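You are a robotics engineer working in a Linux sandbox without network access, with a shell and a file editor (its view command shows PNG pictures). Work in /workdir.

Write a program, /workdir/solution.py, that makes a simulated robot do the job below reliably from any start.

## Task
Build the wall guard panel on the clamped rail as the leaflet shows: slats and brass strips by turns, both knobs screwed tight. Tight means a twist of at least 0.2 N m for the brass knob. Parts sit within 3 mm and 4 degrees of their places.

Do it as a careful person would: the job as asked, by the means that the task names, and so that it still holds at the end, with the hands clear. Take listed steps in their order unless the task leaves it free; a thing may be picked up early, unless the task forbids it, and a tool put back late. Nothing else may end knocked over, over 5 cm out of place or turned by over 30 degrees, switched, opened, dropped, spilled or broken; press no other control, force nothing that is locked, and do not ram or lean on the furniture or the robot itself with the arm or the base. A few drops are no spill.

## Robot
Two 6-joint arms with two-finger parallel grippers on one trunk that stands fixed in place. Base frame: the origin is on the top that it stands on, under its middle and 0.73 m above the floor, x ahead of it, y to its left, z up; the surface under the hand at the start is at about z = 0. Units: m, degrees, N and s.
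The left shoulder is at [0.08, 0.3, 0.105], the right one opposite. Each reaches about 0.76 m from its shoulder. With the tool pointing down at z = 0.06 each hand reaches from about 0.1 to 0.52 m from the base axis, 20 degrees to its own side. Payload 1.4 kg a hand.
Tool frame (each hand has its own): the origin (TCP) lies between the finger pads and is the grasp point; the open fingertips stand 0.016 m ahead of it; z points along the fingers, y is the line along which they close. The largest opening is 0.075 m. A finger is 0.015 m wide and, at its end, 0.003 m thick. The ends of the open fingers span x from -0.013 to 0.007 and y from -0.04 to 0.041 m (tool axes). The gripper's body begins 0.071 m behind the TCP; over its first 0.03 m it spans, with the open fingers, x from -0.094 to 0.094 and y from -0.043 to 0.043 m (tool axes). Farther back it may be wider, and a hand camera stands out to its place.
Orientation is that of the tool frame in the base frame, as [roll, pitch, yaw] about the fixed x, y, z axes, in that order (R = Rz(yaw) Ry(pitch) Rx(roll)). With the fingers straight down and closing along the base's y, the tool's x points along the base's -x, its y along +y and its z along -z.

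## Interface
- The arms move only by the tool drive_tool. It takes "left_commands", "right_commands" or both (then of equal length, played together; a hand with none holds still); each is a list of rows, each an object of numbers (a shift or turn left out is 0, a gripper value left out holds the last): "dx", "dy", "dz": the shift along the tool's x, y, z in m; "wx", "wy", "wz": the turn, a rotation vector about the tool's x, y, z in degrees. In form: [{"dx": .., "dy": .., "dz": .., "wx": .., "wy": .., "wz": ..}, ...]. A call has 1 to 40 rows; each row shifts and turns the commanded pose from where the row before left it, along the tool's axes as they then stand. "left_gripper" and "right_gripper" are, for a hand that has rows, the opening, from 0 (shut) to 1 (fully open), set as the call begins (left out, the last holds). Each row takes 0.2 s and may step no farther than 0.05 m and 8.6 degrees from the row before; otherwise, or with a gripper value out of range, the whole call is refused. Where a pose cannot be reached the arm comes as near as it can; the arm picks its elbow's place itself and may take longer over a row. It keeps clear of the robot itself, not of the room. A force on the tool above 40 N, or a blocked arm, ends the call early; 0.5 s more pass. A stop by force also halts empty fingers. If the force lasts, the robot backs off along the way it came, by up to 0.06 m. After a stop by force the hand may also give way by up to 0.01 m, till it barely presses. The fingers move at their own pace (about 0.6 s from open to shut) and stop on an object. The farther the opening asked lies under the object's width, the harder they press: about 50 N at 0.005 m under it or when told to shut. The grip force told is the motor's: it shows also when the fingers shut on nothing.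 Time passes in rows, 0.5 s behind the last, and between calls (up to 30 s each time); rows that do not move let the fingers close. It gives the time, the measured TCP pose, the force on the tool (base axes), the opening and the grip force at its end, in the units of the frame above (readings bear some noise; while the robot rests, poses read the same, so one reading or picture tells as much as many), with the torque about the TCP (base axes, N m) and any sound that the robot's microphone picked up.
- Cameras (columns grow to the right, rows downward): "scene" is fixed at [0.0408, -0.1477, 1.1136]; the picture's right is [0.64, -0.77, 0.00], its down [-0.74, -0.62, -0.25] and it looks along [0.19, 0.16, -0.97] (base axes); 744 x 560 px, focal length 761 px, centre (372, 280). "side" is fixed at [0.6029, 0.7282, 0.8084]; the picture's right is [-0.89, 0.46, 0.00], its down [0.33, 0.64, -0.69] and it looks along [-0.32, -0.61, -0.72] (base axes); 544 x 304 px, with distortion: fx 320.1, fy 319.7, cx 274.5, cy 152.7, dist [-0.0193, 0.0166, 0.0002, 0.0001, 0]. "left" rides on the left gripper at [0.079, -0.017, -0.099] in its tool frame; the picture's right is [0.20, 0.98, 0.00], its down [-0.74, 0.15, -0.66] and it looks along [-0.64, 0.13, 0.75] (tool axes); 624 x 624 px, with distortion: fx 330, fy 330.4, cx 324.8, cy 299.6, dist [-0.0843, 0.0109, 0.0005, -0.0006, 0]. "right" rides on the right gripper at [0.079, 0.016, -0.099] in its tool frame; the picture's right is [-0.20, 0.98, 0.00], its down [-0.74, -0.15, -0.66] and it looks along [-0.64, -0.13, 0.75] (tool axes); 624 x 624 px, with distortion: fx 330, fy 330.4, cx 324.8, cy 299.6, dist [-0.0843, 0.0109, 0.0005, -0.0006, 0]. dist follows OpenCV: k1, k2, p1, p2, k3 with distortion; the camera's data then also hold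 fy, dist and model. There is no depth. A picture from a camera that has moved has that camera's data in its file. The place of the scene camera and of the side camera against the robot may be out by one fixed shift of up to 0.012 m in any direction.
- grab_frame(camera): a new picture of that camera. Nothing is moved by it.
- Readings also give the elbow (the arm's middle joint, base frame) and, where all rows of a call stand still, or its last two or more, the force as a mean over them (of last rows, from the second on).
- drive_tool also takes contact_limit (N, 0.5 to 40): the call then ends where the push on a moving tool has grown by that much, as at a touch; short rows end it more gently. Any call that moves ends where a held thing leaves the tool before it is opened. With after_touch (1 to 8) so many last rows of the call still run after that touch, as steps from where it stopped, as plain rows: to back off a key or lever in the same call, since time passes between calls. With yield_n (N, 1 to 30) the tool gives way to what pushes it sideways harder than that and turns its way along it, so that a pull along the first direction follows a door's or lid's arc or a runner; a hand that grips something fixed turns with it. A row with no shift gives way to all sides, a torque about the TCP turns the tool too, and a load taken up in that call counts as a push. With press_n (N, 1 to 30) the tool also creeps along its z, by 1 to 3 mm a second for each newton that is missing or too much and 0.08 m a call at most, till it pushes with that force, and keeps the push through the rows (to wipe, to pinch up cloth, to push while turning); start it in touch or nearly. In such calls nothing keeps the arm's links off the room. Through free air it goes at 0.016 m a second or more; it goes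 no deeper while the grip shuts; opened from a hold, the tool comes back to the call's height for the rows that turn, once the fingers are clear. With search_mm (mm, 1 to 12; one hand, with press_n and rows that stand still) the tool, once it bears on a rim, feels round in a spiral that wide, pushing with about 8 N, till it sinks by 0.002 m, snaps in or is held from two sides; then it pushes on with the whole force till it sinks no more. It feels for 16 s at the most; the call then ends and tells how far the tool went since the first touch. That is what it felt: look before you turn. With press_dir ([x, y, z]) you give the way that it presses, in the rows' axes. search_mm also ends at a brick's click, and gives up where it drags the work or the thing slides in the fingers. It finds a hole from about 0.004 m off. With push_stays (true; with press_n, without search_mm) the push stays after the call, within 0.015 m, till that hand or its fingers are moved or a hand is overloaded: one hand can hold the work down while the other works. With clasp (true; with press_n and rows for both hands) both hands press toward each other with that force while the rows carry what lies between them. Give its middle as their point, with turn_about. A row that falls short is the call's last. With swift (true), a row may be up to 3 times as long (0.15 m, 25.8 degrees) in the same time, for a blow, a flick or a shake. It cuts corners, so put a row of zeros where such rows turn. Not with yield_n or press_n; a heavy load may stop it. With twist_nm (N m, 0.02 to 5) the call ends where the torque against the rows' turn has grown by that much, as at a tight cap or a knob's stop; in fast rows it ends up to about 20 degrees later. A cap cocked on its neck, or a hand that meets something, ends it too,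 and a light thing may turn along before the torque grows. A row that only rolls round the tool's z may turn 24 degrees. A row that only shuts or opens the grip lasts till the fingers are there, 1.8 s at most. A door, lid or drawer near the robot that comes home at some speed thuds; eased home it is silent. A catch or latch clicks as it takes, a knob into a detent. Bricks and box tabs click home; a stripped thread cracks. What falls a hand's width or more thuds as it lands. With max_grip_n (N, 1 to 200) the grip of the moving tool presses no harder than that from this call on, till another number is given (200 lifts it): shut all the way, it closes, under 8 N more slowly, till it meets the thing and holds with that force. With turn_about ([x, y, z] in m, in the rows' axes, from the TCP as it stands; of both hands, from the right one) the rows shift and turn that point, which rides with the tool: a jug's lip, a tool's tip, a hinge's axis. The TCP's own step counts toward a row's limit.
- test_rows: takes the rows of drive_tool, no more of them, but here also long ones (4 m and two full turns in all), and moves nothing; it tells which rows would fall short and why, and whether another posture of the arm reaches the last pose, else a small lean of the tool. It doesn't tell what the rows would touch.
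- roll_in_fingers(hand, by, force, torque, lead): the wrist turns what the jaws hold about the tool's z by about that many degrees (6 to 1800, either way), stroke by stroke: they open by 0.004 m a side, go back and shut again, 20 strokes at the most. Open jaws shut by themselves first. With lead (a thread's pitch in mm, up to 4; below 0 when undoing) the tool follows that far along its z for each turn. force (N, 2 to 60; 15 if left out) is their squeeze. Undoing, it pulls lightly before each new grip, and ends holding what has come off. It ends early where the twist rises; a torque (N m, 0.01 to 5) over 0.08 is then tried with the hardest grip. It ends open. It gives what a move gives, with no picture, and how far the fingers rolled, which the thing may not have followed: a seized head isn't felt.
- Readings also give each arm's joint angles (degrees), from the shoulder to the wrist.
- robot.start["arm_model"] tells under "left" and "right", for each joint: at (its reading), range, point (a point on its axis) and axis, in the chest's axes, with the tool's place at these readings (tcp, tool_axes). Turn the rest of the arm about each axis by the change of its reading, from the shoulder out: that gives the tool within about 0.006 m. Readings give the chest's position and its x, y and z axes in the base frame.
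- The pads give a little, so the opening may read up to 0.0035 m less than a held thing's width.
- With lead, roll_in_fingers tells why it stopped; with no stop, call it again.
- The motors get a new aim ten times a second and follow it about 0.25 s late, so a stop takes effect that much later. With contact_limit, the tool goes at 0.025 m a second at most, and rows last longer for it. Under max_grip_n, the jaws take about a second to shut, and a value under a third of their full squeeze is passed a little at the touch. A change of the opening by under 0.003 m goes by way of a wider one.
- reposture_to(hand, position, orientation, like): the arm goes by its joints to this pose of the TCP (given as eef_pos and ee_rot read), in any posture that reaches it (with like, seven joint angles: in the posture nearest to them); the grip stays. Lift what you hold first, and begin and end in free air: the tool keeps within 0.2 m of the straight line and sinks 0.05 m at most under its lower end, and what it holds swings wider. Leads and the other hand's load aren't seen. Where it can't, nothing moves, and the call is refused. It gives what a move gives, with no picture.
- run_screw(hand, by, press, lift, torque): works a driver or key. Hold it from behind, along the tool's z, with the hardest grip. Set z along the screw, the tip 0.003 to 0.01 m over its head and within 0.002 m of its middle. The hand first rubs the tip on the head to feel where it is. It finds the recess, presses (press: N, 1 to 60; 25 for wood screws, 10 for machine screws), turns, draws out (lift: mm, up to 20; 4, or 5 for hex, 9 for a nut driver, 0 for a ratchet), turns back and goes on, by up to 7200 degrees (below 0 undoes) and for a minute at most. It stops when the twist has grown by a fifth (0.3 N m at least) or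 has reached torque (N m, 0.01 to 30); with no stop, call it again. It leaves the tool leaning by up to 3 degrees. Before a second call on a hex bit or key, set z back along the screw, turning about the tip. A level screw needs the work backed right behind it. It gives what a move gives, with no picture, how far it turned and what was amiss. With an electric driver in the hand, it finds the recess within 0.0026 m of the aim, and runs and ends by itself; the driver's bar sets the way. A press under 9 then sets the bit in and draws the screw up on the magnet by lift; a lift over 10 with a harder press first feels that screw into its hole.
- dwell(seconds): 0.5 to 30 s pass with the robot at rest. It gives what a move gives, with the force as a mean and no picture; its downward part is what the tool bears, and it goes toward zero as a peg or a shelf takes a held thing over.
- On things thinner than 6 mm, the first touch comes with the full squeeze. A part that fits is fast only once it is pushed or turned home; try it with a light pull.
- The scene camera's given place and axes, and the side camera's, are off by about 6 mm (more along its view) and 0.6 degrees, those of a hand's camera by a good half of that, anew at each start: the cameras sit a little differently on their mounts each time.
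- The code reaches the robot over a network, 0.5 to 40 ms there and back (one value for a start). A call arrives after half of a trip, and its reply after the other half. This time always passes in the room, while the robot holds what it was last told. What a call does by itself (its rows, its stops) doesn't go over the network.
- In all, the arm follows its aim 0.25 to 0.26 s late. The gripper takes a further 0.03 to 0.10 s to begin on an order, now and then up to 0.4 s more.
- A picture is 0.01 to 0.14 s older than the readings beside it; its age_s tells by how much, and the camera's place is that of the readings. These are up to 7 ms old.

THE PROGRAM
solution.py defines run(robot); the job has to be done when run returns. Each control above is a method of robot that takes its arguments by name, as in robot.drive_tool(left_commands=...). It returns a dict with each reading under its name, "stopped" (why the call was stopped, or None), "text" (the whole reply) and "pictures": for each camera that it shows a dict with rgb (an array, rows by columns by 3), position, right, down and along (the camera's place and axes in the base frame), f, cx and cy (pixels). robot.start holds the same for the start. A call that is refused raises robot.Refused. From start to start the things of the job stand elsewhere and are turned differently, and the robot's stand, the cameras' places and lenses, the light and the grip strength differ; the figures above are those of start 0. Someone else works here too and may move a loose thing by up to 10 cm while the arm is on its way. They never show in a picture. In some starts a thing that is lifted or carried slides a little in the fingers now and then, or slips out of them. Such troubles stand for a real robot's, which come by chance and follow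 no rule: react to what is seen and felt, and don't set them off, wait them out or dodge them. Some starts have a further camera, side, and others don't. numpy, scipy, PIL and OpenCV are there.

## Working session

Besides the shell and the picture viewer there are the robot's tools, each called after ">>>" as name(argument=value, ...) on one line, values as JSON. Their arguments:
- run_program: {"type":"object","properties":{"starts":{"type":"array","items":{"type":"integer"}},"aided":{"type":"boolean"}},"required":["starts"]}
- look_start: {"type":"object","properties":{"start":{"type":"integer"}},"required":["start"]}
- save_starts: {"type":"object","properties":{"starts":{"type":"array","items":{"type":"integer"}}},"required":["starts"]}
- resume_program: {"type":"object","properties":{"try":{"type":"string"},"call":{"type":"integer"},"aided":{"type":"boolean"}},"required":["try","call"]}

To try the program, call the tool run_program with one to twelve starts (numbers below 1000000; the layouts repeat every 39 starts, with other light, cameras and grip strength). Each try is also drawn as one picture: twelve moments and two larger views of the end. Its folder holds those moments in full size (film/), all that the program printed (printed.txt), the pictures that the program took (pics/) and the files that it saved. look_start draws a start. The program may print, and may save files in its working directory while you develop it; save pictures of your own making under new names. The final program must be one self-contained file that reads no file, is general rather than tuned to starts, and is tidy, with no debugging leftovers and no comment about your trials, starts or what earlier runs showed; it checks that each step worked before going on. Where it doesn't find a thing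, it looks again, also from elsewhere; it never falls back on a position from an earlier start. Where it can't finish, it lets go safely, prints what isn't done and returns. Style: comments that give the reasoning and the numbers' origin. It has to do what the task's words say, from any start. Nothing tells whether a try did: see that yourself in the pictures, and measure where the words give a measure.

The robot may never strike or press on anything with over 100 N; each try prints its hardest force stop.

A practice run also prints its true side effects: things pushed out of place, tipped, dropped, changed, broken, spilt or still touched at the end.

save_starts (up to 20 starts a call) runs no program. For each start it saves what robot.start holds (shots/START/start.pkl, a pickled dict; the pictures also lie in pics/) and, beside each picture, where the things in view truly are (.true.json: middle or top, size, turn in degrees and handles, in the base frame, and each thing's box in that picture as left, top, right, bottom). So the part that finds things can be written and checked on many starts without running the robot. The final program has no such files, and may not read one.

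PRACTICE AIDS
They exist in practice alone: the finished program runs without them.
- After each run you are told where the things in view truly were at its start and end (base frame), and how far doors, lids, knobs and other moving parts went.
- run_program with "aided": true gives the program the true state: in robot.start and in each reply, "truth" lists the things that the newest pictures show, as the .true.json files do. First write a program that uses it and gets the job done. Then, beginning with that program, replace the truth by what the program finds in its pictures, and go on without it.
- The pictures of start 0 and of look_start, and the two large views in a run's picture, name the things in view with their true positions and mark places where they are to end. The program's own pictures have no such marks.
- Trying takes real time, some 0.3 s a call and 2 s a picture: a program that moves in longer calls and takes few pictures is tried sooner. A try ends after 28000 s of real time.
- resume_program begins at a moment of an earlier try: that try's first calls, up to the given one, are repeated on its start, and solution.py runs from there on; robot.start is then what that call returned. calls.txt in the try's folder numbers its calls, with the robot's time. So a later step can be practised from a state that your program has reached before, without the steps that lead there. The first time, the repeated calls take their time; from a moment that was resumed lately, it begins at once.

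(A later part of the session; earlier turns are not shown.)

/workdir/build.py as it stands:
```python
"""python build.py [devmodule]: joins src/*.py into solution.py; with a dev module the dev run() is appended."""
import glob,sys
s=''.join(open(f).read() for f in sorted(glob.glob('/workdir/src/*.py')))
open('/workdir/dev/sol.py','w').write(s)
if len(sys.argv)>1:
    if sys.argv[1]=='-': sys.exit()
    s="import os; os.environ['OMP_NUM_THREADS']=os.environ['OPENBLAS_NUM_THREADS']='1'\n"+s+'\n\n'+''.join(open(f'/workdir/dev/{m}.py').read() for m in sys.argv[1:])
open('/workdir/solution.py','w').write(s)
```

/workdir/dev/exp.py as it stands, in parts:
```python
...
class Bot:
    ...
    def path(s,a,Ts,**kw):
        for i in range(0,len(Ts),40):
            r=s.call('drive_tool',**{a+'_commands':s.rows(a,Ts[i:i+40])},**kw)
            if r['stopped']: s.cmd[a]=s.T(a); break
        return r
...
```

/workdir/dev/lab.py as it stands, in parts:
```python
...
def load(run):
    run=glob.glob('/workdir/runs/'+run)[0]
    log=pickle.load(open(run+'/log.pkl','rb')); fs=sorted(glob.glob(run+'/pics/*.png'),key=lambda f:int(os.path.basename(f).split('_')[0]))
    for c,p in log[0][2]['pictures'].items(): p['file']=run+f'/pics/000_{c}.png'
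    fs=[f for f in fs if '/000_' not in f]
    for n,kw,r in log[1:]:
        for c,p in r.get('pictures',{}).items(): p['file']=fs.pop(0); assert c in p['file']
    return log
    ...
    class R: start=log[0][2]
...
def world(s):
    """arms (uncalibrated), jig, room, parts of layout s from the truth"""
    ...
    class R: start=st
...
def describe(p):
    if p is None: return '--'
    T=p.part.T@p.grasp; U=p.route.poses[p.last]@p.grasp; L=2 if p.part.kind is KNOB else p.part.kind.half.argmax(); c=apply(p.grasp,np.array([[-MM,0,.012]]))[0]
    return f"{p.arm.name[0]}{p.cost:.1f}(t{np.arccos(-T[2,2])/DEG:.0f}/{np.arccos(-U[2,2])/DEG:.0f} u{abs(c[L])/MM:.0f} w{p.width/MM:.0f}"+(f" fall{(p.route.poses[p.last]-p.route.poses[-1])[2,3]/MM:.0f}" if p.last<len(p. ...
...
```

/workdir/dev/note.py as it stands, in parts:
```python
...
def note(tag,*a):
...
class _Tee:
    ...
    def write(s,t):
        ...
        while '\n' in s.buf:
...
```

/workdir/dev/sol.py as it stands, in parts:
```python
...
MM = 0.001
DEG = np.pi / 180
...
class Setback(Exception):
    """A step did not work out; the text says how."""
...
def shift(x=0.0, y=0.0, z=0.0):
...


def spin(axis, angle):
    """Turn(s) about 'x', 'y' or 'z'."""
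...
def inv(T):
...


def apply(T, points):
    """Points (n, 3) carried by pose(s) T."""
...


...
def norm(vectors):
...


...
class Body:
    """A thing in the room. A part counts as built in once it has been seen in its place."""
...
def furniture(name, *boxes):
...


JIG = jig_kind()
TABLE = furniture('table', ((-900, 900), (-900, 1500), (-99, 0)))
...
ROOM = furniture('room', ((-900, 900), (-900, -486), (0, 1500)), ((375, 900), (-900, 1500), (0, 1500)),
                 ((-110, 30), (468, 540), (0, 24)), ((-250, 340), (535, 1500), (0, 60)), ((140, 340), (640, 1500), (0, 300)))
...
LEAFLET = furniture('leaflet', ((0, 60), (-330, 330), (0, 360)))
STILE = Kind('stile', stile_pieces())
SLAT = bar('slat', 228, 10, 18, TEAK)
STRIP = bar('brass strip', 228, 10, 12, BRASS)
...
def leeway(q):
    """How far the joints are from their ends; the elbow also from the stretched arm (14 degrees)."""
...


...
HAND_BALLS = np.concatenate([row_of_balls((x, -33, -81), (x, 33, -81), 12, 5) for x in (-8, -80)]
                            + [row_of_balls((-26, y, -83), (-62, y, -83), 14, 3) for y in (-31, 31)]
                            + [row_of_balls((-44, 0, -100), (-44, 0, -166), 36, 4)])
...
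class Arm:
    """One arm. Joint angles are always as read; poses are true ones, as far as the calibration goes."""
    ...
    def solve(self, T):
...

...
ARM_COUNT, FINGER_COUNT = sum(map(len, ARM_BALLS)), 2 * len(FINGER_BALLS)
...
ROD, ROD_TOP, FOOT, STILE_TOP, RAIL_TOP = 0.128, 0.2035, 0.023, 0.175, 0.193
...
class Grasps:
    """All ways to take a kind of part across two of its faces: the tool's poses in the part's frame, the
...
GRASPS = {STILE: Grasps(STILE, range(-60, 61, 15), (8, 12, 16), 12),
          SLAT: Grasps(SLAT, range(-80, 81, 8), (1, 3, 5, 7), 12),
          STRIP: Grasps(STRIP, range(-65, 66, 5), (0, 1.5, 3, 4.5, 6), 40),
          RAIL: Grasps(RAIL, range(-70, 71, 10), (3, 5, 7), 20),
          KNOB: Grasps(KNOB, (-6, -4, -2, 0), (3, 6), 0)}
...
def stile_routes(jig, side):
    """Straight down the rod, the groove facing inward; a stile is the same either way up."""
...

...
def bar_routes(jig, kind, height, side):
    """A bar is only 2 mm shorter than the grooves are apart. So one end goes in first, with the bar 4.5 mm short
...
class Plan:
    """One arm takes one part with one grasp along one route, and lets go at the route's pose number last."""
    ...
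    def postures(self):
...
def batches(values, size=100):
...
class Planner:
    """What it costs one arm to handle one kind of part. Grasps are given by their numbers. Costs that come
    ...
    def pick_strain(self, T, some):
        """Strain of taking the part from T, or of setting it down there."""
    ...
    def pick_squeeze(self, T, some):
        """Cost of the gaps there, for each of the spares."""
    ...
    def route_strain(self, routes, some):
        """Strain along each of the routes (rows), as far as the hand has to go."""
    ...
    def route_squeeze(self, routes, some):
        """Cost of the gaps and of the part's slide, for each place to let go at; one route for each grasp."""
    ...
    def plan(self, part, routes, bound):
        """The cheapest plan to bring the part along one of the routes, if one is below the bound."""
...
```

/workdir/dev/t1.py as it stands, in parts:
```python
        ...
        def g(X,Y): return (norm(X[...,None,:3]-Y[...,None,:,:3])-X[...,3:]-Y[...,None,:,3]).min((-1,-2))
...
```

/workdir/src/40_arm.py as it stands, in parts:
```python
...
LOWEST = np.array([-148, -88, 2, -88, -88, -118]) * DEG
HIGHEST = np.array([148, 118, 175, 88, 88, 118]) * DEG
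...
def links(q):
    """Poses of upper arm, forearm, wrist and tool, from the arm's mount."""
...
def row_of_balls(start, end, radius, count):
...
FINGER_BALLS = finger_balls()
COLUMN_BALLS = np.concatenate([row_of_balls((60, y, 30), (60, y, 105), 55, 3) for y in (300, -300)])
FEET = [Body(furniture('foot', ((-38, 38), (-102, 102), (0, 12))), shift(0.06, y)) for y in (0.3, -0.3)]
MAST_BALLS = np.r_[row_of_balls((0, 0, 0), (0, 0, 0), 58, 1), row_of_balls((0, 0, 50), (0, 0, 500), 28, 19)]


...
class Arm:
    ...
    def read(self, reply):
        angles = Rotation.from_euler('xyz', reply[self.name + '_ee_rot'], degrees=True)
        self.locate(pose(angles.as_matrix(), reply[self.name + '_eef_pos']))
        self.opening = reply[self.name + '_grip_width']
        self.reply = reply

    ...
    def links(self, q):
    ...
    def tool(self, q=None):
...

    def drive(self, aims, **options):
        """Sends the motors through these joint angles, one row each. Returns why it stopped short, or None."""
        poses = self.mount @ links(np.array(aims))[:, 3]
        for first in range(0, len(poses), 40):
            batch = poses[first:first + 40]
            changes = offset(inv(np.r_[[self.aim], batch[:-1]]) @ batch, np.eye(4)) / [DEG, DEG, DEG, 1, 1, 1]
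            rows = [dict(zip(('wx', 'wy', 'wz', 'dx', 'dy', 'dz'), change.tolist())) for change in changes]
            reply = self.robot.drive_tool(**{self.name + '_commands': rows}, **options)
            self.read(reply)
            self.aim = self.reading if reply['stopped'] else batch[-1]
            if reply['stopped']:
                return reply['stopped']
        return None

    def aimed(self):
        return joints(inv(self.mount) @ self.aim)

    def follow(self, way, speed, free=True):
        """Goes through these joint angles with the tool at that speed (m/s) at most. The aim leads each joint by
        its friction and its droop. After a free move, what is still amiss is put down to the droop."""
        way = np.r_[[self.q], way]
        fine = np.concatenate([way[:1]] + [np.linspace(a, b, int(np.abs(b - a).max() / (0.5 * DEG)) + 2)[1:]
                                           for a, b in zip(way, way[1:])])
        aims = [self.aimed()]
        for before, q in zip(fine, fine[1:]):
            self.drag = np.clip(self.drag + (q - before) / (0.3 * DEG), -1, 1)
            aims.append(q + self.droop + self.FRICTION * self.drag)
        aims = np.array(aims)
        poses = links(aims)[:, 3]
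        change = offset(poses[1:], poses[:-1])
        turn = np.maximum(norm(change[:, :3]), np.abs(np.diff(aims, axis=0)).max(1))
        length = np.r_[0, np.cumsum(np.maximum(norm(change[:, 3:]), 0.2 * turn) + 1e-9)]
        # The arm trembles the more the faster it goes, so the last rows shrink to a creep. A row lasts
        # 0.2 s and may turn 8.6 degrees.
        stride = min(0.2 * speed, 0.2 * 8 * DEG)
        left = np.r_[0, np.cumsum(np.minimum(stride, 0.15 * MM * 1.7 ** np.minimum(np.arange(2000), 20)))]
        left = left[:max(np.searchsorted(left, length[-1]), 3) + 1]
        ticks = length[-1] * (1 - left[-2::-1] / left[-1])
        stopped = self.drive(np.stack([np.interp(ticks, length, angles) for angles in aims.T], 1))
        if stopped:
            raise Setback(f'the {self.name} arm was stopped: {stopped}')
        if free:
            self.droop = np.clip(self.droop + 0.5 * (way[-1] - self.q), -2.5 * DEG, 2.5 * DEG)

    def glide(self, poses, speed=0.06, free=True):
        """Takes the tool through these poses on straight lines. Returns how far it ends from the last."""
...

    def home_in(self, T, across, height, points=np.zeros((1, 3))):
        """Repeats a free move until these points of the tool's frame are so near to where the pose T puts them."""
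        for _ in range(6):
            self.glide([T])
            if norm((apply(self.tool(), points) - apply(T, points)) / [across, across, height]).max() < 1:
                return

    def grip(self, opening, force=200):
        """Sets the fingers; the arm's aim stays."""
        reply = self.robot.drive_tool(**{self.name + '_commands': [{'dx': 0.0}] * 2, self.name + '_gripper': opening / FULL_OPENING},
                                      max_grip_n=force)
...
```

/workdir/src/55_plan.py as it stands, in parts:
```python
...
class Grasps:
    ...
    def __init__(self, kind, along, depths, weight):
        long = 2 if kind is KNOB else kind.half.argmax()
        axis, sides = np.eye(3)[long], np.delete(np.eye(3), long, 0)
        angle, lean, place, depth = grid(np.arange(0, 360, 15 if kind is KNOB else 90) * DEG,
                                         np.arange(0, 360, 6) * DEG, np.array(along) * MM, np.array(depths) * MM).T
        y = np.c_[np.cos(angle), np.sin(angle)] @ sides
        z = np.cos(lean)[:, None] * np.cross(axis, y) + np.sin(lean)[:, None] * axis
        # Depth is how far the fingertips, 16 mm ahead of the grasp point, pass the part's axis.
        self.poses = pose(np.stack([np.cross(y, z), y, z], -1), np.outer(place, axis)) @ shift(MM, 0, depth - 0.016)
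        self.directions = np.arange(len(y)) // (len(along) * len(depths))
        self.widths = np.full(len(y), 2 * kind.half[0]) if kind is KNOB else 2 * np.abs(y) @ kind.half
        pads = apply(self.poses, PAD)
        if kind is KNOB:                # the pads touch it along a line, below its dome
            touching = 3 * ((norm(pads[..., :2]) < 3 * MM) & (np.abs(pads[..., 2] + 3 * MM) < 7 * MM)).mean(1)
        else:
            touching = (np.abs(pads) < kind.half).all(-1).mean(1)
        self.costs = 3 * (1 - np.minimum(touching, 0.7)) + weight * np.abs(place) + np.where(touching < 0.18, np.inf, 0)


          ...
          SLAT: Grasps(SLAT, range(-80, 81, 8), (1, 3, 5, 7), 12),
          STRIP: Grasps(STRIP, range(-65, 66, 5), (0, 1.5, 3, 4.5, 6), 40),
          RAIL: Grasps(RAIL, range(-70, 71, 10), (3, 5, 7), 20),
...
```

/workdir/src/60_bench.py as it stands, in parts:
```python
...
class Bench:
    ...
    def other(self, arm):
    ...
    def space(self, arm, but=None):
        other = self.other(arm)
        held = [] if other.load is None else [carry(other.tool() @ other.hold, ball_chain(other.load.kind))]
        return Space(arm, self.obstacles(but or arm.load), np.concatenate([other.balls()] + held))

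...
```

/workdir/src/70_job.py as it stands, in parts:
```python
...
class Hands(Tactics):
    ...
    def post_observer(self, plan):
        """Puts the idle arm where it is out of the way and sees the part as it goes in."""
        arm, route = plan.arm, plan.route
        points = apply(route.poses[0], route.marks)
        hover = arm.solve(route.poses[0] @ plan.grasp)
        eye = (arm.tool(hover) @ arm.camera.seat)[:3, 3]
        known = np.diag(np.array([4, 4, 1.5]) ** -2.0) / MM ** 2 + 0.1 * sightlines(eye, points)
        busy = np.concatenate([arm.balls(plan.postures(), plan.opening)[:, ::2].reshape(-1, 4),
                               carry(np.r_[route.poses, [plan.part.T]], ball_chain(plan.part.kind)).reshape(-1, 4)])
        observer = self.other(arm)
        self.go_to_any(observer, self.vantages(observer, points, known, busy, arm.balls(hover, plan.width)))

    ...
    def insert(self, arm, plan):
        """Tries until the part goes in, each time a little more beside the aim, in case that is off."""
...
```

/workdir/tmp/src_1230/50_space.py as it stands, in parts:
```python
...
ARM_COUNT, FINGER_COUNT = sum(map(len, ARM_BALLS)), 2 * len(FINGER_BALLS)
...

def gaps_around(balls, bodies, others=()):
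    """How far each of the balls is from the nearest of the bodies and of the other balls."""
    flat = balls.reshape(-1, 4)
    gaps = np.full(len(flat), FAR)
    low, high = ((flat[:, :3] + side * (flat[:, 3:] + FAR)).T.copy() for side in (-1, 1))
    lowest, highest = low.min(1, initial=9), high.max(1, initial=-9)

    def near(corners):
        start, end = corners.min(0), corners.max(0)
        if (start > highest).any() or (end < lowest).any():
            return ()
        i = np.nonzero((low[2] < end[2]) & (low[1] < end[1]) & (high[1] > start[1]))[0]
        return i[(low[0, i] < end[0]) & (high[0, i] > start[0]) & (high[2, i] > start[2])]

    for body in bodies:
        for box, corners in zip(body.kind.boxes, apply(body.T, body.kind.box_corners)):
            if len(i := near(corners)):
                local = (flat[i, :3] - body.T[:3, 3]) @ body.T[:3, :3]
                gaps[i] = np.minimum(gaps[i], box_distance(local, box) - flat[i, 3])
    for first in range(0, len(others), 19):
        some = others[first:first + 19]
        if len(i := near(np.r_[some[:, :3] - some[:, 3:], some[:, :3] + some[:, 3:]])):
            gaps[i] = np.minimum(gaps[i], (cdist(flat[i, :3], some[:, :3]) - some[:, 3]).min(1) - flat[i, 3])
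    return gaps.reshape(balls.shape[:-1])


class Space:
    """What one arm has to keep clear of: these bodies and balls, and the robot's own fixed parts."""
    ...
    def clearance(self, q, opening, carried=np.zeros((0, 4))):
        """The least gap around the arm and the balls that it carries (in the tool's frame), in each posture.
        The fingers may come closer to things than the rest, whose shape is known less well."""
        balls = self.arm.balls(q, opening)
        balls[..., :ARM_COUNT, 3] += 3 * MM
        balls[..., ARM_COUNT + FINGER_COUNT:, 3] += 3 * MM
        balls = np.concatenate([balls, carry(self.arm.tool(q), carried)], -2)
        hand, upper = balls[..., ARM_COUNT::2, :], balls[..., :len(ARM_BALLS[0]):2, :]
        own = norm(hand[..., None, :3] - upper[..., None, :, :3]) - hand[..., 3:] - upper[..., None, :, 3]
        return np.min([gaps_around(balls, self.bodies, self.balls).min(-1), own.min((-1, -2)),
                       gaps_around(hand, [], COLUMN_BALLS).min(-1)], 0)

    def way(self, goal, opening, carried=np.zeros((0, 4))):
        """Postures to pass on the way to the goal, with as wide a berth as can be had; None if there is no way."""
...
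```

```bash
cd /workdir && python - <<'E'
def sub(f,a,b,n=1):
    s=open(f).read(); assert s.count(a)>=1,(f,a); open(f,'w').write(s.replace(a,b) if n==0 else s.replace(a,b,n))
f='src/40_arm.py'
sub(f,'''COLUMN_BALLS = np.concatenate([row_of_balls((60, y, 30), (60, y, 105), 55, 3) for y in (300, -300)])
FEET = [Body(furniture('foot', ((-38, 38), (-102, 102), (0, 12))), shift(0.06, y)) for y in (0.3, -0.3)]
MAST_BALLS = np.r_[row_of_balls((0, 0, 0), (0, 0, 0), 58, 1), row_of_balls((0, 0, 50), (0, 0, 500), 28, 19)]
''','''# The robot's fixed parts, with the berth that the robot itself keeps from them (as test_rows tells).
COLUMN_BALLS = np.concatenate([row_of_balls((60, y, 30), (60, y, 105), 68, 3) for y in (300, -300)])
FEET = [Body(furniture('foot', ((-40, 40), (-104, 104), (0, 12)), ((-48, 48), (-92, 92), (0, 50))), shift(0.06, y))
        for y in (0.3, -0.3)]
MAST_BALLS = np.r_[row_of_balls((0, 0, 0), (0, 0, 0), 64, 1), row_of_balls((0, 0, 50), (0, 0, 500), 39, 19)]
''')
sub(f,'''    def drive(self, aims, **options):
        """Sends the motors through these joint angles, one row each. Returns why it stopped short, or None."""
        poses = self.mount @ links(np.array(aims))[:, 3]
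''','''    def drive(self, aims, **options):
        """Sends the motors through these joint angles, one row each. Returns why it stopped short, or None."""
        poses = self.mount @ links(np.clip(aims, LOWEST + 0.2 * DEG, HIGHEST - 0.2 * DEG))[:, 3]
''')
sub(f,'''            if reply['stopped']:
                return reply['stopped']
        return None
''','''            if reply['stopped']:
                return reply['stopped']
            if 'out of reach' in reply['text']:
                self.relax()
                return 'the robot keeps it off its own body'
        return None

    def relax(self):
        """Makes the present pose the aim. Rows count from the aim, so it has to be known, even where the robot
        has changed it to keep clear of itself."""
        self.aim, self.droop = self.reading, np.zeros(6)
        with suppress(self.robot.Refused):
            self.read(self.robot.reposture_to(hand=self.name, position=self.aim[:3, 3].tolist(), like=self.joint_readings,
                                              orientation=Rotation.from_matrix(self.aim[:3, :3]).as_euler('xyz', degrees=True).tolist()))
''')
sub(f,'''        self.opening = reply[self.name + '_grip_width']
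''','''        self.opening, self.joint_readings = reply[self.name + '_grip_width'], reply[self.name + '_joint angles']
''')
sub(f,'''            self.droop = np.clip(self.droop + 0.5 * (way[-1] - self.q), -2.5 * DEG, 2.5 * DEG)
''','''            self.droop = self.droop + 0.5 * (way[-1] - self.q)
            if np.abs(self.droop).max() > 2.2 * DEG:        # twice what weight explains
                note('RELAX', self.droop[:3] / DEG * MM, self.droop[3:] / DEG * MM)
                self.relax()
''')
sub(f,'''    def home_in(self, T, across, height, points=np.zeros((1, 3))):
        """Repeats a free move until these points of the tool's frame are so near to where the pose T puts them."""
        for _ in range(6):
            self.glide([T])
            if norm((apply(self.tool(), points) - apply(T, points)) / [across, across, height]).max() < 1:
                return
''','''    def home_in(self, T, across, height, points=np.zeros((1, 3))):
        """Repeats a free move until these points of the tool's frame are so near to where the pose T puts them."""
        for _ in range(6):
            self.glide([T])
            miss = apply(self.tool(), points) - apply(T, points)
            if norm(miss / [across, across, height]).max() < 1:
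                return
        if norm(miss).max() > 6 * MM:
            raise Setback(f'something holds the {self.name} arm back')
''')
f='src/50_space.py'
sub(f,'''own.min((-1, -2)),''','''own.min((-1, -2)) - 6 * MM,''')
sub(f,'''def gaps_around(''','''def bulky(balls):
    """An arm's balls with the berth that the robot keeps between its two arms."""
    balls = balls.copy()
    balls[..., 3] += np.where(np.arange(balls.shape[-2]) < ARM_COUNT, 14, 5) * MM
    return balls


def gaps_around(''')
sub('src/60_bench.py',"np.concatenate([other.balls()] + held)","np.concatenate([bulky(other.balls())] + held)")
sub('src/70_job.py',"arm.balls(plan.postures(), plan.opening)[:, ::2]","bulky(arm.balls(plan.postures(), plan.opening))[:, ::2]")
E
python build.py - ; cat > tmp/p6.py <<'E'
import sys; sys.path.insert(0,'/workdir/dev')
from lab import *
import collections
def setup(fx,nbars):
    arms,jig,room,P=world(8); jig=Body(JIG,shift(*fx)); room=[Body(TABLE,jig.T),Body(ROOM,jig.T),Body(LEAFLET,jig.T@shift(.115)@spin('y',35*DEG))]
    B=[Body(STILE,stile_routes(jig,s)[0].poses[-1]) for s in(1,-1)]; z=FOOT
    for k in ([SLAT,STRIP]*5)[:nbars]: B.append(Body(k,bar_routes(jig,k,z,1)[0].poses[-1])); z+=2*k.half[2]
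    for b in B: b.built=True
    return arms,jig,[jig]+room+B,z
if __name__=='__main__':
  sol.SLIDES=np.array([72,64,56,48,40,32,24,18,13,9,6,3,0])*MM
  GRASPS[STRIP]=Grasps(STRIP,range(-85,86,5),(0,1.5,3,4.5,6),40)
  for fx in [(.425,-.015),(.425,.035),(.425,-.065)]:
    for nb in (1,3):
        arms,jig,B,z=setup(fx,nb)
        for a in arms:
            p=Planner(Space(a,B),STRIP); R=bar_routes(jig,STRIP,z,a.side); some=p.on_table
            c=p.grasps.costs[some]+p.route_strain(R,some); n,c=c.argmin(0),c.min(0); ok=np.nonzero(np.isfinite(c))[0]
            T=np.concatenate([c[f,None]+p.route_squeeze([R[k] for k in n[f]],some[f]) for f in batches(ok)]) if len(ok) else np.zeros((0,13))
            o=[]
            for i in np.argsort(T.min(1))[:4]:
                if np.isfinite(T[i].min()):
                    pl=Plan(T[i].min(),a,Body(STRIP,shift(z=.006)),some[ok[i]],.004,R[n[ok[i]]],len(R[0].poses)-R[0].slack+T[i].argmin()); o.append(describe(pl))
            print(fx,nb,a.name,len(ok),np.isfinite(T.min(1)).sum() if len(T) else 0,*o)
E
python tmp/p6.py
```

```text
(0.425, -0.015) 1 left 3088 2760 l3.6(t90/90 u0 w12 fall13) l3.6(t90/90 u0 w12 fall13) l3.6(t90/90 u0 w12 fall13) l3.6(t90/90 u0 w12 fall13)
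(0.425, -0.015) 1 right 3152 2736 r3.6(t90/90 u0 w12 fall13) r3.6(t90/90 u0 w12 fall13) r3.6(t90/90 u0 w12 fall13) r3.6(t90/90 u0 w12 fall13)
(0.425, -0.015) 3 left 3120 2826 l3.5(t90/90 u0 w12 fall9) l3.5(t90/90 u0 w12 fall9) l3.5(t90/90 u0 w12 fall9) l3.5(t90/90 u0 w12 fall9)
(0.425, -0.015) 3 right 3236 2850 r3.5(t90/90 u0 w12 fall9) r3.5(t90/90 u0 w12 fall9) r3.6(t90/90 u0 w12 fall13) r3.6(t90/90 u0 w12 fall13)
(0.425, 0.035) 1 left 3164 2680 l3.6(t90/90 u0 w12 fall13) l3.6(t90/90 u0 w12 fall13) l3.6(t90/90 u0 w12 fall13) l3.6(t90/90 u0 w12 fall13)
(0.425, 0.035) 1 right 3012 2748 r3.6(t90/90 u0 w12 fall13) r3.6(t90/90 u0 w12 fall13) r3.6(t90/90 u0 w12 fall13) r3.6(t90/90 u0 w12 fall13)
(0.425, 0.035) 3 left 3304 2854 l3.5(t90/90 u0 w12 fall9) l3.5(t90/90 u0 w12 fall9) l3.6(t90/90 u0 w12 fall13) l3.6(t90/90 u0 w12 fall13)
(0.425, 0.035) 3 right 3024 2814 r3.5(t90/90 u0 w12 fall9) r3.5(t90/90 u0 w12 fall9) r3.5(t90/90 u0 w12 fall9) r3.5(t90/90 u0 w12 fall9)
(0.425, -0.065) 1 left 2856 2748 l3.6(t90/90 u0 w12 fall13) l3.6(t90/90 u0 w12 fall13) l3.6(t90/90 u0 w12 fall13) l3.6(t90/90 u0 w12 fall13)
(0.425, -0.065) 1 right 3264 2736 r3.8(t90/90 u1 w12 fall13) r3.8(t90/90 u1 w12 fall13) r3.8(t90/90 u1 w12 fall13) r3.8(t90/90 u1 w12 fall13)
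(0.425, -0.065) 3 left 2856 2786 l3.5(t90/90 u0 w12 fall9) l3.5(t90/90 u0 w12 fall9) l3.5(t90/90 u0 w12 fall9) l3.5(t90/90 u0 w12 fall9)
(0.425, -0.065) 3 right 3408 2964 r3.5(t90/90 u0 w12 fall9) r3.5(t90/90 u0 w12 fall9) r3.6(t90/90 u0 w12 fall13) r3.6(t90/90 u0 w12 fall13)
```

```bash
cd /workdir && sed -i 's/some=p.on_table$/some=p.on_table[p.grasps.widths[p.on_table]<.011]/; s/\[:4\]:/[:24:4]:/' tmp/p6.py && python tmp/p6.py; python - <<'E'
import json,collections
F=json.load(open('/workdir/dev/fx.json')); print(collections.Counter(tuple(v) for v in F.values()))
E
```

```text
(0.425, -0.015) 1 left 308 24 l11.5(t36/36 u52 w10 fall64) l11.5(t144/36 u47 w10 fall72) l12.4(t36/36 u42 w10 fall72) l12.4(t30/30 u57 w10 fall64) l13.3(t150/30 u62 w10 fall72) l14.5(t150/30 u67 w10 fall72)
(0.425, -0.015) 1 right 416 36 r11.6(t36/36 u47 w10 fall72) r11.6(t144/36 u52 w10 fall64) r12.3(t30/30 u57 w10 fall64) r12.4(t36/36 u42 w10 fall72) r12.7(t30/30 u47 w10 fall72) r12.7(t30/30 u52 w10 fall64)
(0.425, -0.015) 3 left 320 84 l8.5(t144/36 u52 w10 fall40) l8.8(t144/36 u42 w10 fall48) l8.8(t144/36 u47 w10 fall48) l9.2(t144/36 u32 w10 fall56) l9.3(t144/36 u37 w10 fall56) l9.6(t36/36 u22 w10 fall64)
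(0.425, -0.015) 3 right 436 108 r8.6(t144/36 u52 w10 fall40) r8.8(t36/36 u42 w10 fall48) r8.9(t144/36 u47 w10 fall48) r9.2(t144/36 u32 w10 fall56) r9.3(t36/36 u37 w10 fall56) r9.6(t150/30 u57 w10 fall32)
(0.425, 0.035) 1 left 476 28 l5.9(t36/36 u58 w10) l6.2(t36/36 u63 w10 fall3) l11.7(t144/36 u47 w10 fall72) l11.7(t144/36 u52 w10 fall64) l12.5(t144/36 u42 w10 fall72) l12.8(t30/30 u47 w10 fall72)
(0.425, 0.035) 1 right 212 12 r11.5(t36/36 u52 w10 fall64) r11.5(t144/36 u47 w10 fall72) r12.4(t144/36 u42 w10 fall72)
(0.425, 0.035) 3 left 504 116 l5.9(t36/36 u58 w10) l6.2(t144/36 u63 w10 fall3) l8.7(t36/36 u52 w10 fall40) l8.9(t144/36 u42 w10 fall48) l9.0(t144/36 u47 w10 fall48) l9.3(t36/36 u32 w10 fall56)
(0.425, 0.035) 3 right 224 72 r8.5(t144/36 u52 w10 fall40) r8.8(t144/36 u42 w10 fall48) r8.8(t36/36 u47 w10 fall48) r9.2(t144/36 u32 w10 fall56) r9.3(t144/36 u37 w10 fall56) r9.7(t36/36 u57 w10 fall48)
(0.425, -0.065) 1 left 56 12 l11.7(t36/36 u52 w10 fall64) l11.8(t144/36 u47 w10 fall72) l12.7(t144/36 u42 w10 fall72)
(0.425, -0.065) 1 right 580 88 r5.3(t36/36 u58 w10) r5.4(t36/36 u63 w10 fall3) r5.6(t144/36 u68 w10 fall3) r6.0(t36/36 u73 w10 fall3) r7.1(t24/24 u34 w10 fall18) r7.2(t156/24 u33 w10 fall18)
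(0.425, -0.065) 3 left 56 44 l8.6(t144/36 u52 w10 fall40) l9.1(t144/36 u47 w10 fall48) l9.1(t36/36 u42 w10 fall48) l9.8(t144/36 u37 w10 fall56) l9.8(t36/36 u57 w10 fall48) l10.0(t144/36 u32 w10 fall56)
(0.425, -0.065) 3 right 608 228 r4.9(t156/24 u29 w10 fall3) r5.0(t156/24 u28 w10 fall3) r5.1(t24/24 u33 w10) r5.3(t156/24 u34 w10 fall3) r5.3(t144/36 u58 w10) r5.4(t36/36 u63 w10 fall3)
Counter({(0.425, -0.015): 17, (0.375, 0.035): 10, (0.425, 0.035): 5, (0.375, -0.015): 2, (0.325, 0.035): 2, (0.425, -0.065): 1, (0.325, -0.065): 1, (0.375, -0.165): 1, (0.425, -0.115): 1})
```

```bash
cd /workdir && cat > tmp/p7.py <<'E'
import sys; sys.path.insert(0,'/workdir/tmp')
from p6 import *
GRASPS[STRIP]=G=Grasps(STRIP,range(-85,86,5),(0,1.5,3,4.5,6),40)
fx=(.425,-.015); arms,jig,B,z=setup(fx,1); a=arms[1]; sp=Space(a,B)
seat=bar_routes(jig,STRIP,z,-1)[0].poses[-1]
def name(i): return 'arm%d'%i if i<ARM_COUNT else 'fi' if i<ARM_COUNT+FINGER_COUNT else 'cam' if i>=ARM_COUNT+FINGER_COUNT+len(HAND_BALLS) else 'b%d'%(i-ARM_COUNT-FINGER_COUNT)
for fall in (0,24):
  for flip in (0,1):
    print('fall',fall,'flip',flip)
    for lean in range(12,61,6):
        o=[]
        for u in range(-10,81,10):
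            # tool leaning towards +y (away from the right shoulder)
            T=shift(fx[0],fx[1]+u*MM,z+.006+fall*MM)@spin('x',lean*DEG)@spin('x',np.pi)@spin('z',(90,-90)[flip]*DEG)@shift(MM,0,.003-.016)
            q=a.solve(T); l=leeway(q)/DEG
            if l<-50: o.append('    --     '); continue
            Bl=a.balls(q,.013); g=gaps_around(Bl,B); i=g.argmin()
            o.append(f'{l:3.0f}:{g[i]*1000:3.0f}{name(i):5s}')
        print(lean,*o)
E
python tmp/p7.py
```

```text
fall 0 flip 0
12  18:-13cam    16:-13cam    15: -9cam    13:  0cam    11:  3fi      8: -3b7      5:-13b7     -1:-23b7        --          --     
18  22:-13cam    21:-13cam    19:-13cam    18: -9cam    16: -0cam    14:  3fi     12: -3fi     10:-11b7      7:-21b7      4:-26b7   
24  25:-13cam    24:-13cam    23:-13cam    22:-13cam    21: -8cam    19:  1cam    18:  2fi     16: -3fi     15: -9b7     13:-19b7   
30  28:-11cam    28:-13cam    27:-13cam    26:-13cam    25:-13cam    24: -6cam    22:  2fi     21:  2fi     20: -3fi     18: -7fi   
36  31:-12cam    31:-13cam    30:-13cam    29:-13cam    28:-13cam    27:-11cam    26: -2cam    25:  2fi     24:  2fi     23: -2fi   
42  34:-14cam    33:-12cam    33:-13cam    32:-13cam    31:-13cam    31:-13cam    30: -6cam    29:  1fi     28:  1fi     27:  1fi   
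48  36:-30arm18  36:-20arm18  35:-13cam    35:-13cam    34:-13cam    34:-13cam    33: -8cam    32:  1cam    32:  1fi     31:  1fi   
54  39:-42arm18  38:-36arm18  38:-28arm18  38:-25arm18  37:-19arm18  37:-13cam    36: -9cam    35: -2cam    35: -2cam    34: -2cam  
60  34:-48b18    35:-43b18    35:-41arm18  36:-41arm18  37:-37arm18  38:-27arm18  39:-17arm18  38: -7arm18  38: -6cam    37: -6cam  
fall 0 flip 1
12  -1:-12b7     -2: -2b7     -3:  3fi     -4:  3fi     -5:  3fi     -7: -3cam    -8: -6cam    -9: -6cam   -10: -6cam   -11: -6cam  
18   1:-25b18    -1:-16b18    -2: -7b18    -3:  3b18    -4:  3fi     -5:  3fi     -7:  3fi     -8: -0cam    -9: -0cam   -10: -3cam  
24   2:-38arm18   1:-32b18    -1:-22b18    -2:-16arm18  -3: -9arm18  -5: -0arm18  -6:  2fi     -7:  2fi     -8:  2fi     -9:  2fi   
30   3:-49b18     1:-45b18    -0:-35b18    -1:-34arm18  -3:-28arm18  -4:-19arm18  -5: -9arm18  -7:  1arm18  -8:  2fi     -9:  2fi   
36   3:-50b17     2:-50b18     0:-48arm18  -1:-48arm18  -3:-43arm18  -4:-33arm18  -5:-23arm18  -7:-13arm18  -8: -3arm18  -9:  2fi   
42   4:-47b17     2:-50b17     0:-50b18    -1:-51arm18  -3:-54arm18  -5:-45arm18  -6:-35arm18  -7:-25arm18  -9:-16arm17 -10: -9arm17
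48   3:-50b16     1:-50b17    -1:-48b17    -2:-50b18    -4:-51arm18  -6:-54arm18  -7:-45arm18  -9:-36arm17 -10:-33arm17 -12:-24arm17
54   2:-50b16    -0:-45b16    -2:-50b17    -4:-47b18    -6:-50b18    -8:-52arm18 -10:-53arm18 -11:-43arm18 -13:-33arm18 -14:-31arm17
60  -0:-49b16    -3:-48b16    -5:-50b17    -7:-47b17    -9:-50b18   -11:-46b18   -13:-54arm18 -15:-50arm18 -16:-40arm18 -18:-30arm18
fall 24 flip 0
12  12:-13cam    11:-13cam     9: -9cam     7:  0cam     5:  7fi      1: -2fi        --          --          --          --     
18  19:-13cam    18:-13cam    16:-13cam    15: -9cam    13: -0cam    11:  6fi      8: -3fi      5: -7fi      1: -7fi        --     
24  23:-13cam    22:-13cam    21:-13cam    19:-13cam    18: -8cam    16:  1cam    15:  6fi     13: -3fi     11: -7fi      8: -7fi   
30  26:-11cam    25:-13cam    24:-13cam    23:-13cam    22:-13cam    21: -6cam    20:  4cam    18:  7fi     17: -3fi     15: -7fi   
36  29:-12cam    28:-13cam    28:-13cam    27:-13cam    26:-13cam    25:-11cam    24: -2cam    23:  8cam    22:  7fi     21: -2fi   
42  32:-14cam    31:-12cam    31:-13cam    30:-13cam    29:-13cam    29:-13cam    28: -6cam    27:  4cam    26: 14cam    25:  8fi   
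48  35:-19arm18  34:-14cam    34:-13cam    33:-13cam    33:-13cam    32:-13cam    31: -8cam    30:  1cam    30: 11cam    29: 19fi   
54  37:-33arm18  37:-32arm18  36:-24arm18  36:-15arm18  35:-13cam    35:-13cam    34: -9cam    34:  0cam    33: 10cam    32: 17cam  
60  34:-36b18    35:-38arm18  35:-40arm18  36:-30arm18  37:-20arm18  38:-13arm18  37: -9cam    37:  1arm18  36:  4cam    36:  4cam  
fall 24 flip 1
12  -1:-12b7     -2: -2b7     -3:  8b7     -4: 18b7     -5: 21cam    -7: 12cam    -8:  4cam    -9: -1cam   -10: -2cam   -11: -0cam  
18   1:-19b7     -1: -9b7     -2:  0b17    -3: 10b17    -4: 20b17    -5: 26fi     -7: 17cam    -8:  9cam    -9:  3cam   -10:  1cam  
24   2:-32b17     1:-23b17    -1:-14arm18  -2: -6arm18  -3:  4arm18  -5: 13b18    -6: 22arm18  -7: 23cam    -8: 15cam    -9:  8cam  
30   3:-44b17     1:-39arm18  -0:-33arm18  -1:-23arm18  -3:-13arm18  -4: -4arm18  -5:  3arm18  -7: 10arm18  -8: 19arm18  -9: 18fi   
36   3:-50b17     2:-43b17     0:-42arm18  -1:-36arm18  -3:-26arm18  -4:-22arm18  -5:-17arm18  -7: -9arm18  -8:  0arm18  -9: 10arm18
42   4:-47b17     2:-50b17     0:-50b18    -1:-46b18    -3:-39arm18  -5:-39arm18  -6:-35arm18  -7:-25arm18  -9:-15arm18 -10: -5arm18
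48   3:-50b16     1:-50b17    -1:-48b17    -2:-50b18    -4:-51arm18  -6:-54arm18  -7:-45arm18  -9:-35arm18 -10:-25arm18 -12:-15arm18
54   2:-50b16    -0:-45b16    -2:-50b17    -4:-47b18    -6:-50b18    -8:-52arm18 -10:-53arm18 -11:-43arm18 -13:-33arm18 -14:-30arm17
60  -0:-49b16    -3:-48b16    -5:-50b17    -7:-47b17    -9:-50b18   -11:-46b18   -13:-54arm18 -15:-50arm18 -16:-40arm18 -18:-30arm18
```

```bash
cd /workdir && cat > tmp/p7.py <<'E'
import sys; sys.path.insert(0,'/workdir/tmp')
from p6 import *
fx=(.425,-.015); arms,jig,B,z=setup(fx,1); a=arms[1]; sp=Space(a,B)
def name(i): return 'arm%d'%i if i<ARM_COUNT else 'fi' if i<ARM_COUNT+FINGER_COUNT else 'cam' if i>=ARM_COUNT+FINGER_COUNT+len(HAND_BALLS) else 'b%d'%(i-ARM_COUNT-FINGER_COUNT)
for side in (-1,1):
    R=bar_routes(jig,STRIP,z,side)[0]; print('side',side)
    for lean in range(24,55,3):
        o=[]
        for u in range(45,81,5):
            T=shift(fx[0],fx[1]+u*MM,z+.006)@spin('x',lean*DEG)@spin('x',np.pi)@spin('z',90*DEG)@shift(MM,0,.003-.016)
            q=a.solve(R.poses@inv(R.poses[-1])@T); l=leeway(q)/DEG
            if l.min()<-50: o.append('     --      '); continue
            k=np.minimum(q-LOWEST,HIGHEST-q)[l.argmin()].argmin()
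            Bl=a.balls(q,.013); Bl[:,ARM_COUNT+FINGER_COUNT:,3]+=.003; Bl[:,:ARM_COUNT,3]+=.003; g=gaps_around(Bl,B); n,i=np.unravel_index(g.argmin(),g.shape)
            o.append(f'{l.min():3.0f}j{k}:{g[n,i]*1000:3.0f}{name(i):4s}')
        print(lean,*o)
E
python tmp/p7.py
```

```text
side -1
24      --            --            --            --            --            --            --            --      
27      --            --            --            --            --            --            --            --      
30      --            --            --            --            --            --            --            --      
33      --            --            --            --            --            --            --            --      
36   4j3:-10cam    3j3: -5cam    1j3: -0cam   -1j3:  2fi        --            --            --            --      
39   9j3:-12cam    8j3: -7cam    7j3: -2cam    6j3:  2fi     5j3:  2fi     4j3:  2fi     2j3:  2fi    -0j3:  2fi  
42  13j3:-13cam   12j3: -9cam   11j3: -4cam   11j3:  1cam   10j3:  1fi     9j3:  1fi     8j3:  1fi     7j3:  1fi  
45  16j3:-14cam   15j3:-10cam   15j3: -6cam   14j3: -1cam   13j3:  1fi    13j3:  1fi    12j3:  1fi    11j3:  1fi  
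48  19j3:-15cam   18j3:-11cam   18j3: -7cam   17j3: -2cam   17j3:  1fi    16j3:  1fi    15j3:  1fi    15j3:  1fi  
51  21j3:-15cam   21j3:-12cam   20j3: -7cam   20j3: -3cam   19j3:  0cam   19j3:  0cam   18j3:  0cam   18j3:  0cam 
54  23j3:-16cam   23j3:-14cam   23j3: -9cam   22j3: -5cam   22j3: -5cam   22j3: -5cam   21j3: -5cam   21j3: -5cam 
side 1
24      --            --            --            --            --            --            --            --      
27      --            --            --            --            --            --            --            --      
30      --            --            --            --            --            --            --            --      
33      --            --            --            --            --            --            --            --      
36      --            --            --            --            --            --            --            --      
39   2j3:-12cam    0j3: -7cam   -3j3: -2cam       --            --            --            --            --      
42   7j3:-13cam    7j3: -9cam    6j3: -4cam    5j3:  1cam    3j3:  1fi     2j3:  1fi    -0j3:  1fi        --      
45  11j3:-14cam   11j3:-10cam   10j3: -6cam    9j3: -1cam    9j3:  1fi     8j3:  1fi     7j3:  1fi     6j3:  1fi  
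48  15j3:-15cam   14j3:-11cam   13j3: -7cam   13j3: -2cam   12j3:  1fi    12j3:  1fi    11j3:  1fi    10j3:  1fi  
51  17j3:-15cam   17j3:-12cam   16j3: -7cam   16j3: -3cam   16j3:  0cam   15j3:  0cam   15j3:  0cam   14j3:  0cam 
54  20j3:-16cam   20j3:-12cam   19j3: -8cam   19j3: -5cam   18j3: -5cam   18j3: -5cam   18j3: -5cam   17j3: -5cam 
```

```bash
cd /workdir && cat > tmp/p8.py <<'E'
import sys; sys.path.insert(0,'/workdir/tmp')
from p6 import *
fx=(.425,-.015); arms,jig,B,z=setup(fx,1); a=arms[1]
GRASPS[STRIP]=G=Grasps(STRIP,range(-85,86,5),(0,1.5,3,4.5,6),40)
p=Planner(Space(a,B),STRIP); R=bar_routes(jig,STRIP,z,a.side)
some=np.nonzero(G.widths<.011)[0]; some=some[np.abs(np.abs(G.poses[some,2,2])-np.cos(42*DEG))<.1]
c=p.route_strain(R,some); n,c=c.argmin(0),c.min(0); ok=np.nonzero(np.isfinite(c))[0]
T=np.concatenate([p.route_squeeze([R[k] for k in n[f]],some[f]) for f in batches(ok)])
seen=set()
for i in np.argsort(T.min(1)+c[ok]):
    if T[i].min()<4:
        k=some[ok[i]]; pl=Plan(T[i].min(),a,Body(STRIP,shift(z=.006)),k,.004,R[n[ok[i]]],len(R[0].poses)-R[0].slack+T[i].argmin())
        if G.poses[k,2,2]>0: continue
        rack=shift(.405,-.295,.012)
        print(describe(pl),'depth',(0,1.5,3,4.5,6)[k%5],'grasp',G.costs[k].round(1),'strain',c[ok[i]].round(1),'table',k in p.on_table,'rack',p.pick_strain(rack,np.array([k])).round(1),p.pick_squeeze(rack,np.array([k])).round(1))
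E
python tmp/p8.py | head -50
```

```text
r0.8(t48/48 u82 w10 fall3) depth 0 grasp 5.3 strain 0.0 table False rack [0.] [[inf inf]]
r0.8(t48/48 u82 w10 fall3) depth 0 grasp 5.3 strain 0.0 table False rack [inf] [[inf inf]]
r0.8(t48/48 u77 w10 fall3) depth 0 grasp 5.1 strain 0.0 table False rack [0.] [[inf inf]]
r0.8(t48/48 u77 w10 fall3) depth 0 grasp 5.1 strain 0.0 table False rack [inf] [[inf inf]]
r0.8(t48/48 u72 w10 fall3) depth 0 grasp 4.9 strain 0.0 table False rack [0.] [[inf inf]]
r0.8(t48/48 u72 w10 fall3) depth 0 grasp 4.9 strain 0.0 table False rack [inf] [[inf inf]]
r0.8(t48/48 u67 w10 fall3) depth 0 grasp 4.7 strain 0.0 table False rack [inf] [[inf inf]]
r0.8(t48/48 u67 w10 fall3) depth 0 grasp 4.7 strain 0.0 table False rack [0.] [[inf inf]]
r0.7(t42/42 u67 w10 fall3) depth 0 grasp 4.9 strain 0.2 table False rack [0.] [[inf inf]]
r0.7(t42/42 u67 w10 fall3) depth 0 grasp 4.9 strain 0.2 table False rack [inf] [[inf inf]]
r0.8(t42/42 u63 w10 fall3) depth 1.5 grasp 4.5 strain 0.1 table False rack [0.] [[inf inf]]
r0.8(t42/42 u63 w10 fall3) depth 1.5 grasp 4.5 strain 0.1 table False rack [inf] [[inf inf]]
r0.9(t48/48 u83 w10 fall6) depth 1.5 grasp 5.2 strain 0.0 table False rack [inf] [[inf inf]]
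r0.9(t48/48 u83 w10 fall6) depth 1.5 grasp 5.2 strain 0.0 table False rack [0.] [[inf inf]]
r0.9(t48/48 u78 w10 fall6) depth 1.5 grasp 5.0 strain 0.0 table False rack [0.] [[inf inf]]
r0.9(t48/48 u78 w10 fall6) depth 1.5 grasp 5.0 strain 0.0 table False rack [inf] [[inf inf]]
r0.9(t48/48 u73 w10 fall6) depth 1.5 grasp 4.8 strain 0.0 table False rack [0.] [[inf inf]]
r0.9(t48/48 u73 w10 fall6) depth 1.5 grasp 4.8 strain 0.0 table False rack [inf] [[inf inf]]
r0.9(t48/48 u68 w10 fall6) depth 1.5 grasp 4.6 strain 0.0 table False rack [0.] [[inf inf]]
r0.9(t48/48 u68 w10 fall6) depth 1.5 grasp 4.6 strain 0.0 table False rack [inf] [[inf inf]]
r0.8(t42/42 u62 w10 fall3) depth 0 grasp 4.7 strain 0.1 table False rack [0.] [[inf inf]]
r0.8(t42/42 u62 w10 fall3) depth 0 grasp 4.7 strain 0.1 table False rack [inf] [[inf inf]]
r0.7(t42/42 u72 w10 fall3) depth 0 grasp 5.1 strain 0.3 table False rack [0.] [[inf inf]]
r0.7(t42/42 u72 w10 fall3) depth 0 grasp 5.1 strain 0.3 table False rack [inf] [[inf inf]]
r1.0(t48/48 u84 w10 fall6) depth 3 grasp 5.1 strain 0.0 table False rack [0.] [[inf inf]]
r1.0(t48/48 u84 w10 fall6) depth 3 grasp 5.1 strain 0.0 table False rack [inf] [[inf inf]]
r1.0(t48/48 u79 w10 fall6) depth 3 grasp 4.9 strain 0.0 table False rack [0.] [[inf inf]]
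r1.0(t48/48 u79 w10 fall6) depth 3 grasp 4.9 strain 0.0 table False rack [inf] [[inf inf]]
r1.0(t48/48 u74 w10 fall6) depth 3 grasp 4.7 strain 0.0 table False rack [0.] [[inf inf]]
r1.0(t48/48 u74 w10 fall6) depth 3 grasp 4.7 strain 0.0 table False rack [inf] [[inf inf]]
r1.0(t48/48 u69 w10 fall6) depth 3 grasp 4.5 strain 0.0 table False rack [inf] [[inf inf]]
r1.0(t48/48 u69 w10 fall6) depth 3 grasp 4.5 strain 0.0 table False rack [0.] [[inf inf]]
r0.8(t42/42 u68 w10 fall3) depth 1.5 grasp 4.7 strain 0.1 table False rack [inf] [[inf inf]]
r0.8(t42/42 u68 w10 fall3) depth 1.5 grasp 4.7 strain 0.1 table False rack [0.] [[inf inf]]
r0.9(t42/42 u64 w10 fall6) depth 3 grasp 4.4 strain 0.1 table False rack [0.] [[inf inf]]
r0.9(t42/42 u64 w10 fall6) depth 3 grasp 4.4 strain 0.1 table False rack [inf] [[inf inf]]
r0.9(t42/42 u69 w10 fall6) depth 3 grasp 4.6 strain 0.1 table False rack [0.] [[inf inf]]
r0.9(t42/42 u69 w10 fall6) depth 3 grasp 4.6 strain 0.1 table False rack [inf] [[inf inf]]
r1.0(t42/42 u65 w10 fall6) depth 4.5 grasp 4.2 strain 0.1 table False rack [0.] [[inf inf]]
r1.0(t42/42 u65 w10 fall6) depth 4.5 grasp 4.2 strain 0.1 table False rack [inf] [[inf inf]]
r0.7(t42/42 u77 w10 fall3) depth 0 grasp 5.3 strain 0.4 table False rack [0.] [[inf inf]]
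r0.7(t42/42 u77 w10 fall3) depth 0 grasp 5.3 strain 0.4 table False rack [inf] [[inf inf]]
r1.1(t48/48 u85 w10 fall6) depth 4.5 grasp 4.9 strain 0.0 table False rack [0.] [[inf inf]]
r1.1(t48/48 u85 w10 fall6) depth 4.5 grasp 4.9 strain 0.0 table False rack [inf] [[inf inf]]
r1.1(t48/48 u80 w10 fall6) depth 4.5 grasp 4.7 strain 0.0 table False rack [0.] [[inf inf]]
r1.1(t48/48 u80 w10 fall6) depth 4.5 grasp 4.7 strain 0.0 table False rack [inf] [[inf inf]]
r1.1(t48/48 u75 w10 fall6) depth 4.5 grasp 4.5 strain 0.0 table False rack [0.] [[inf inf]]
r1.1(t48/48 u75 w10 fall6) depth 4.5 grasp 4.5 strain 0.0 table False rack [inf] [[inf inf]]
r1.1(t48/48 u70 w10 fall6) depth 4.5 grasp 4.3 strain 0.0 table False rack [0.] [[inf inf]]
r1.1(t48/48 u70 w10 fall6) depth 4.5 grasp 4.3 strain 0.0 table False rack [inf] [[inf inf]]Exception ignored on flushing sys.stdout:
BrokenPipeError: [Errno 32] Broken pipe
```

```bash
cd /workdir && python - <<'E'
def sub(f,a,b,n=1):
    s=open(f).read(); assert s.count(a)>=1,(f,a); open(f,'w').write(s.replace(a,b) if n==0 else s.replace(a,b,n))
f='src/55_plan.py'
sub(f,"STRIP: Grasps(STRIP, range(-65, 66, 5), (0, 1.5, 3, 4.5, 6), 40),","STRIP: Grasps(STRIP, range(-72, 73, 6), (-1.5, 0, 1.5, 3.5, 6), 40),")
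sub(f,"np.arange(0, 360, 6) * DEG, np.array(along)","np.arange(0, 360, 5) * DEG, np.array(along)")
E
python build.py rec note x2
(python tmp/p1.py 8 38 0 1 2 5 9 10 11 12 13 14 15 16 18 19 20 22 23 24 26 28 29 30 34 35 36 37 3 4 7 17 21 25 27 31 32 33 6 > tmp/p1a.txt 2>&1 &)
```

```text
(no output)
```

>>> run_program(starts=[19])

```text
start 19: the program ran to its end; ended at 321 s after 139 calls; force stops 0; side effects: none; picture: runs/018_start19/film.png
truly, at the start (base frame, m): grooved stile middle [0.422, -0.147, 0.076], turned 91.0 degrees; grooved stile middle [0.405, -0.041, 0.076], turned -60.0 degrees; teak slat middle [0.297, 0.36, 0.009], turned 8.0 degrees; brass strip middle [0.256, -0.157, 0.006], turned 89.0 degrees; teak slat middle [0.305, 0.252, 0.015], turned 0.0 degrees; brass strip middle [0.305, -0.308, 0.012], turned 0.0 degrees; teak slat middle [0.305, 0.215, 0.015], turned 0.0 degrees; brass strip middle [0.305, -0.345, 0.012], turned 0.0 degrees; teak slat middle [0.305, 0.178, 0.015], turned 0.0 degrees; brass strip middle [0.305, -0.382, 0.012], turned 0.0 degrees; teak slat middle [0.311, 0.109, 0.009], turned -1.0 degrees; brass strip middle [0.367, -0.44, 0.006], turned -4.0 degrees; top rail middle [0.084, -0.049, 0.009], turned -89.0 degrees; brass knob middle [0.186, 0.02, 0.014], turned 127.0 degrees; brass knob middle [0.186, -0.068, 0.014], turned -16.0 degrees; plate nut middle [0.325, 0.415, 0.01], turned 90.0 degrees
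truly, at the end (base frame, m): grooved stile middle [0.325, -0.189, 0.1], turned 90.0 degrees; grooved stile middle [0.325, 0.06, 0.1], turned -90.0 degrees; teak slat middle [0.297, 0.36, 0.009], turned 8.0 degrees; brass strip middle [0.256, -0.157, 0.006], turned 89.0 degrees; teak slat middle [0.305, 0.252, 0.015], turned 0.0 degrees; brass strip middle [0.305, -0.308, 0.012], turned 0.0 degrees; teak slat middle [0.305, 0.215, 0.015], turned 0.0 degrees; brass strip middle [0.305, -0.345, 0.012], turned 0.0 degrees; teak slat middle [0.305, 0.178, 0.015], turned 0.0 degrees; brass strip middle [0.305, -0.382, 0.012], turned 0.0 degrees; teak slat middle [0.311, 0.109, 0.009], turned -1.0 degrees; brass strip middle [0.367, -0.44, 0.006], turned -4.0 degrees; top rail middle [0.084, -0.049, 0.009], turned -89.0 degrees; brass knob middle [0.186, 0.02, 0.014], turned 127.0 degrees; brass knob middle [0.186, -0.068, 0.014], turned -16.0 degrees; leaflet middle [0.555, -0.026, 0.133], turned -88.0 degrees
   ! right hand out of reach, approached as far as the arm can row 2 (row 2: the arm would meet the robot's body; short by 0.004 m and 0.0 degrees)
SETBACK the right arm was stopped: the robot keeps it off its own body
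END 139 320.7 48 55 458 MB
```

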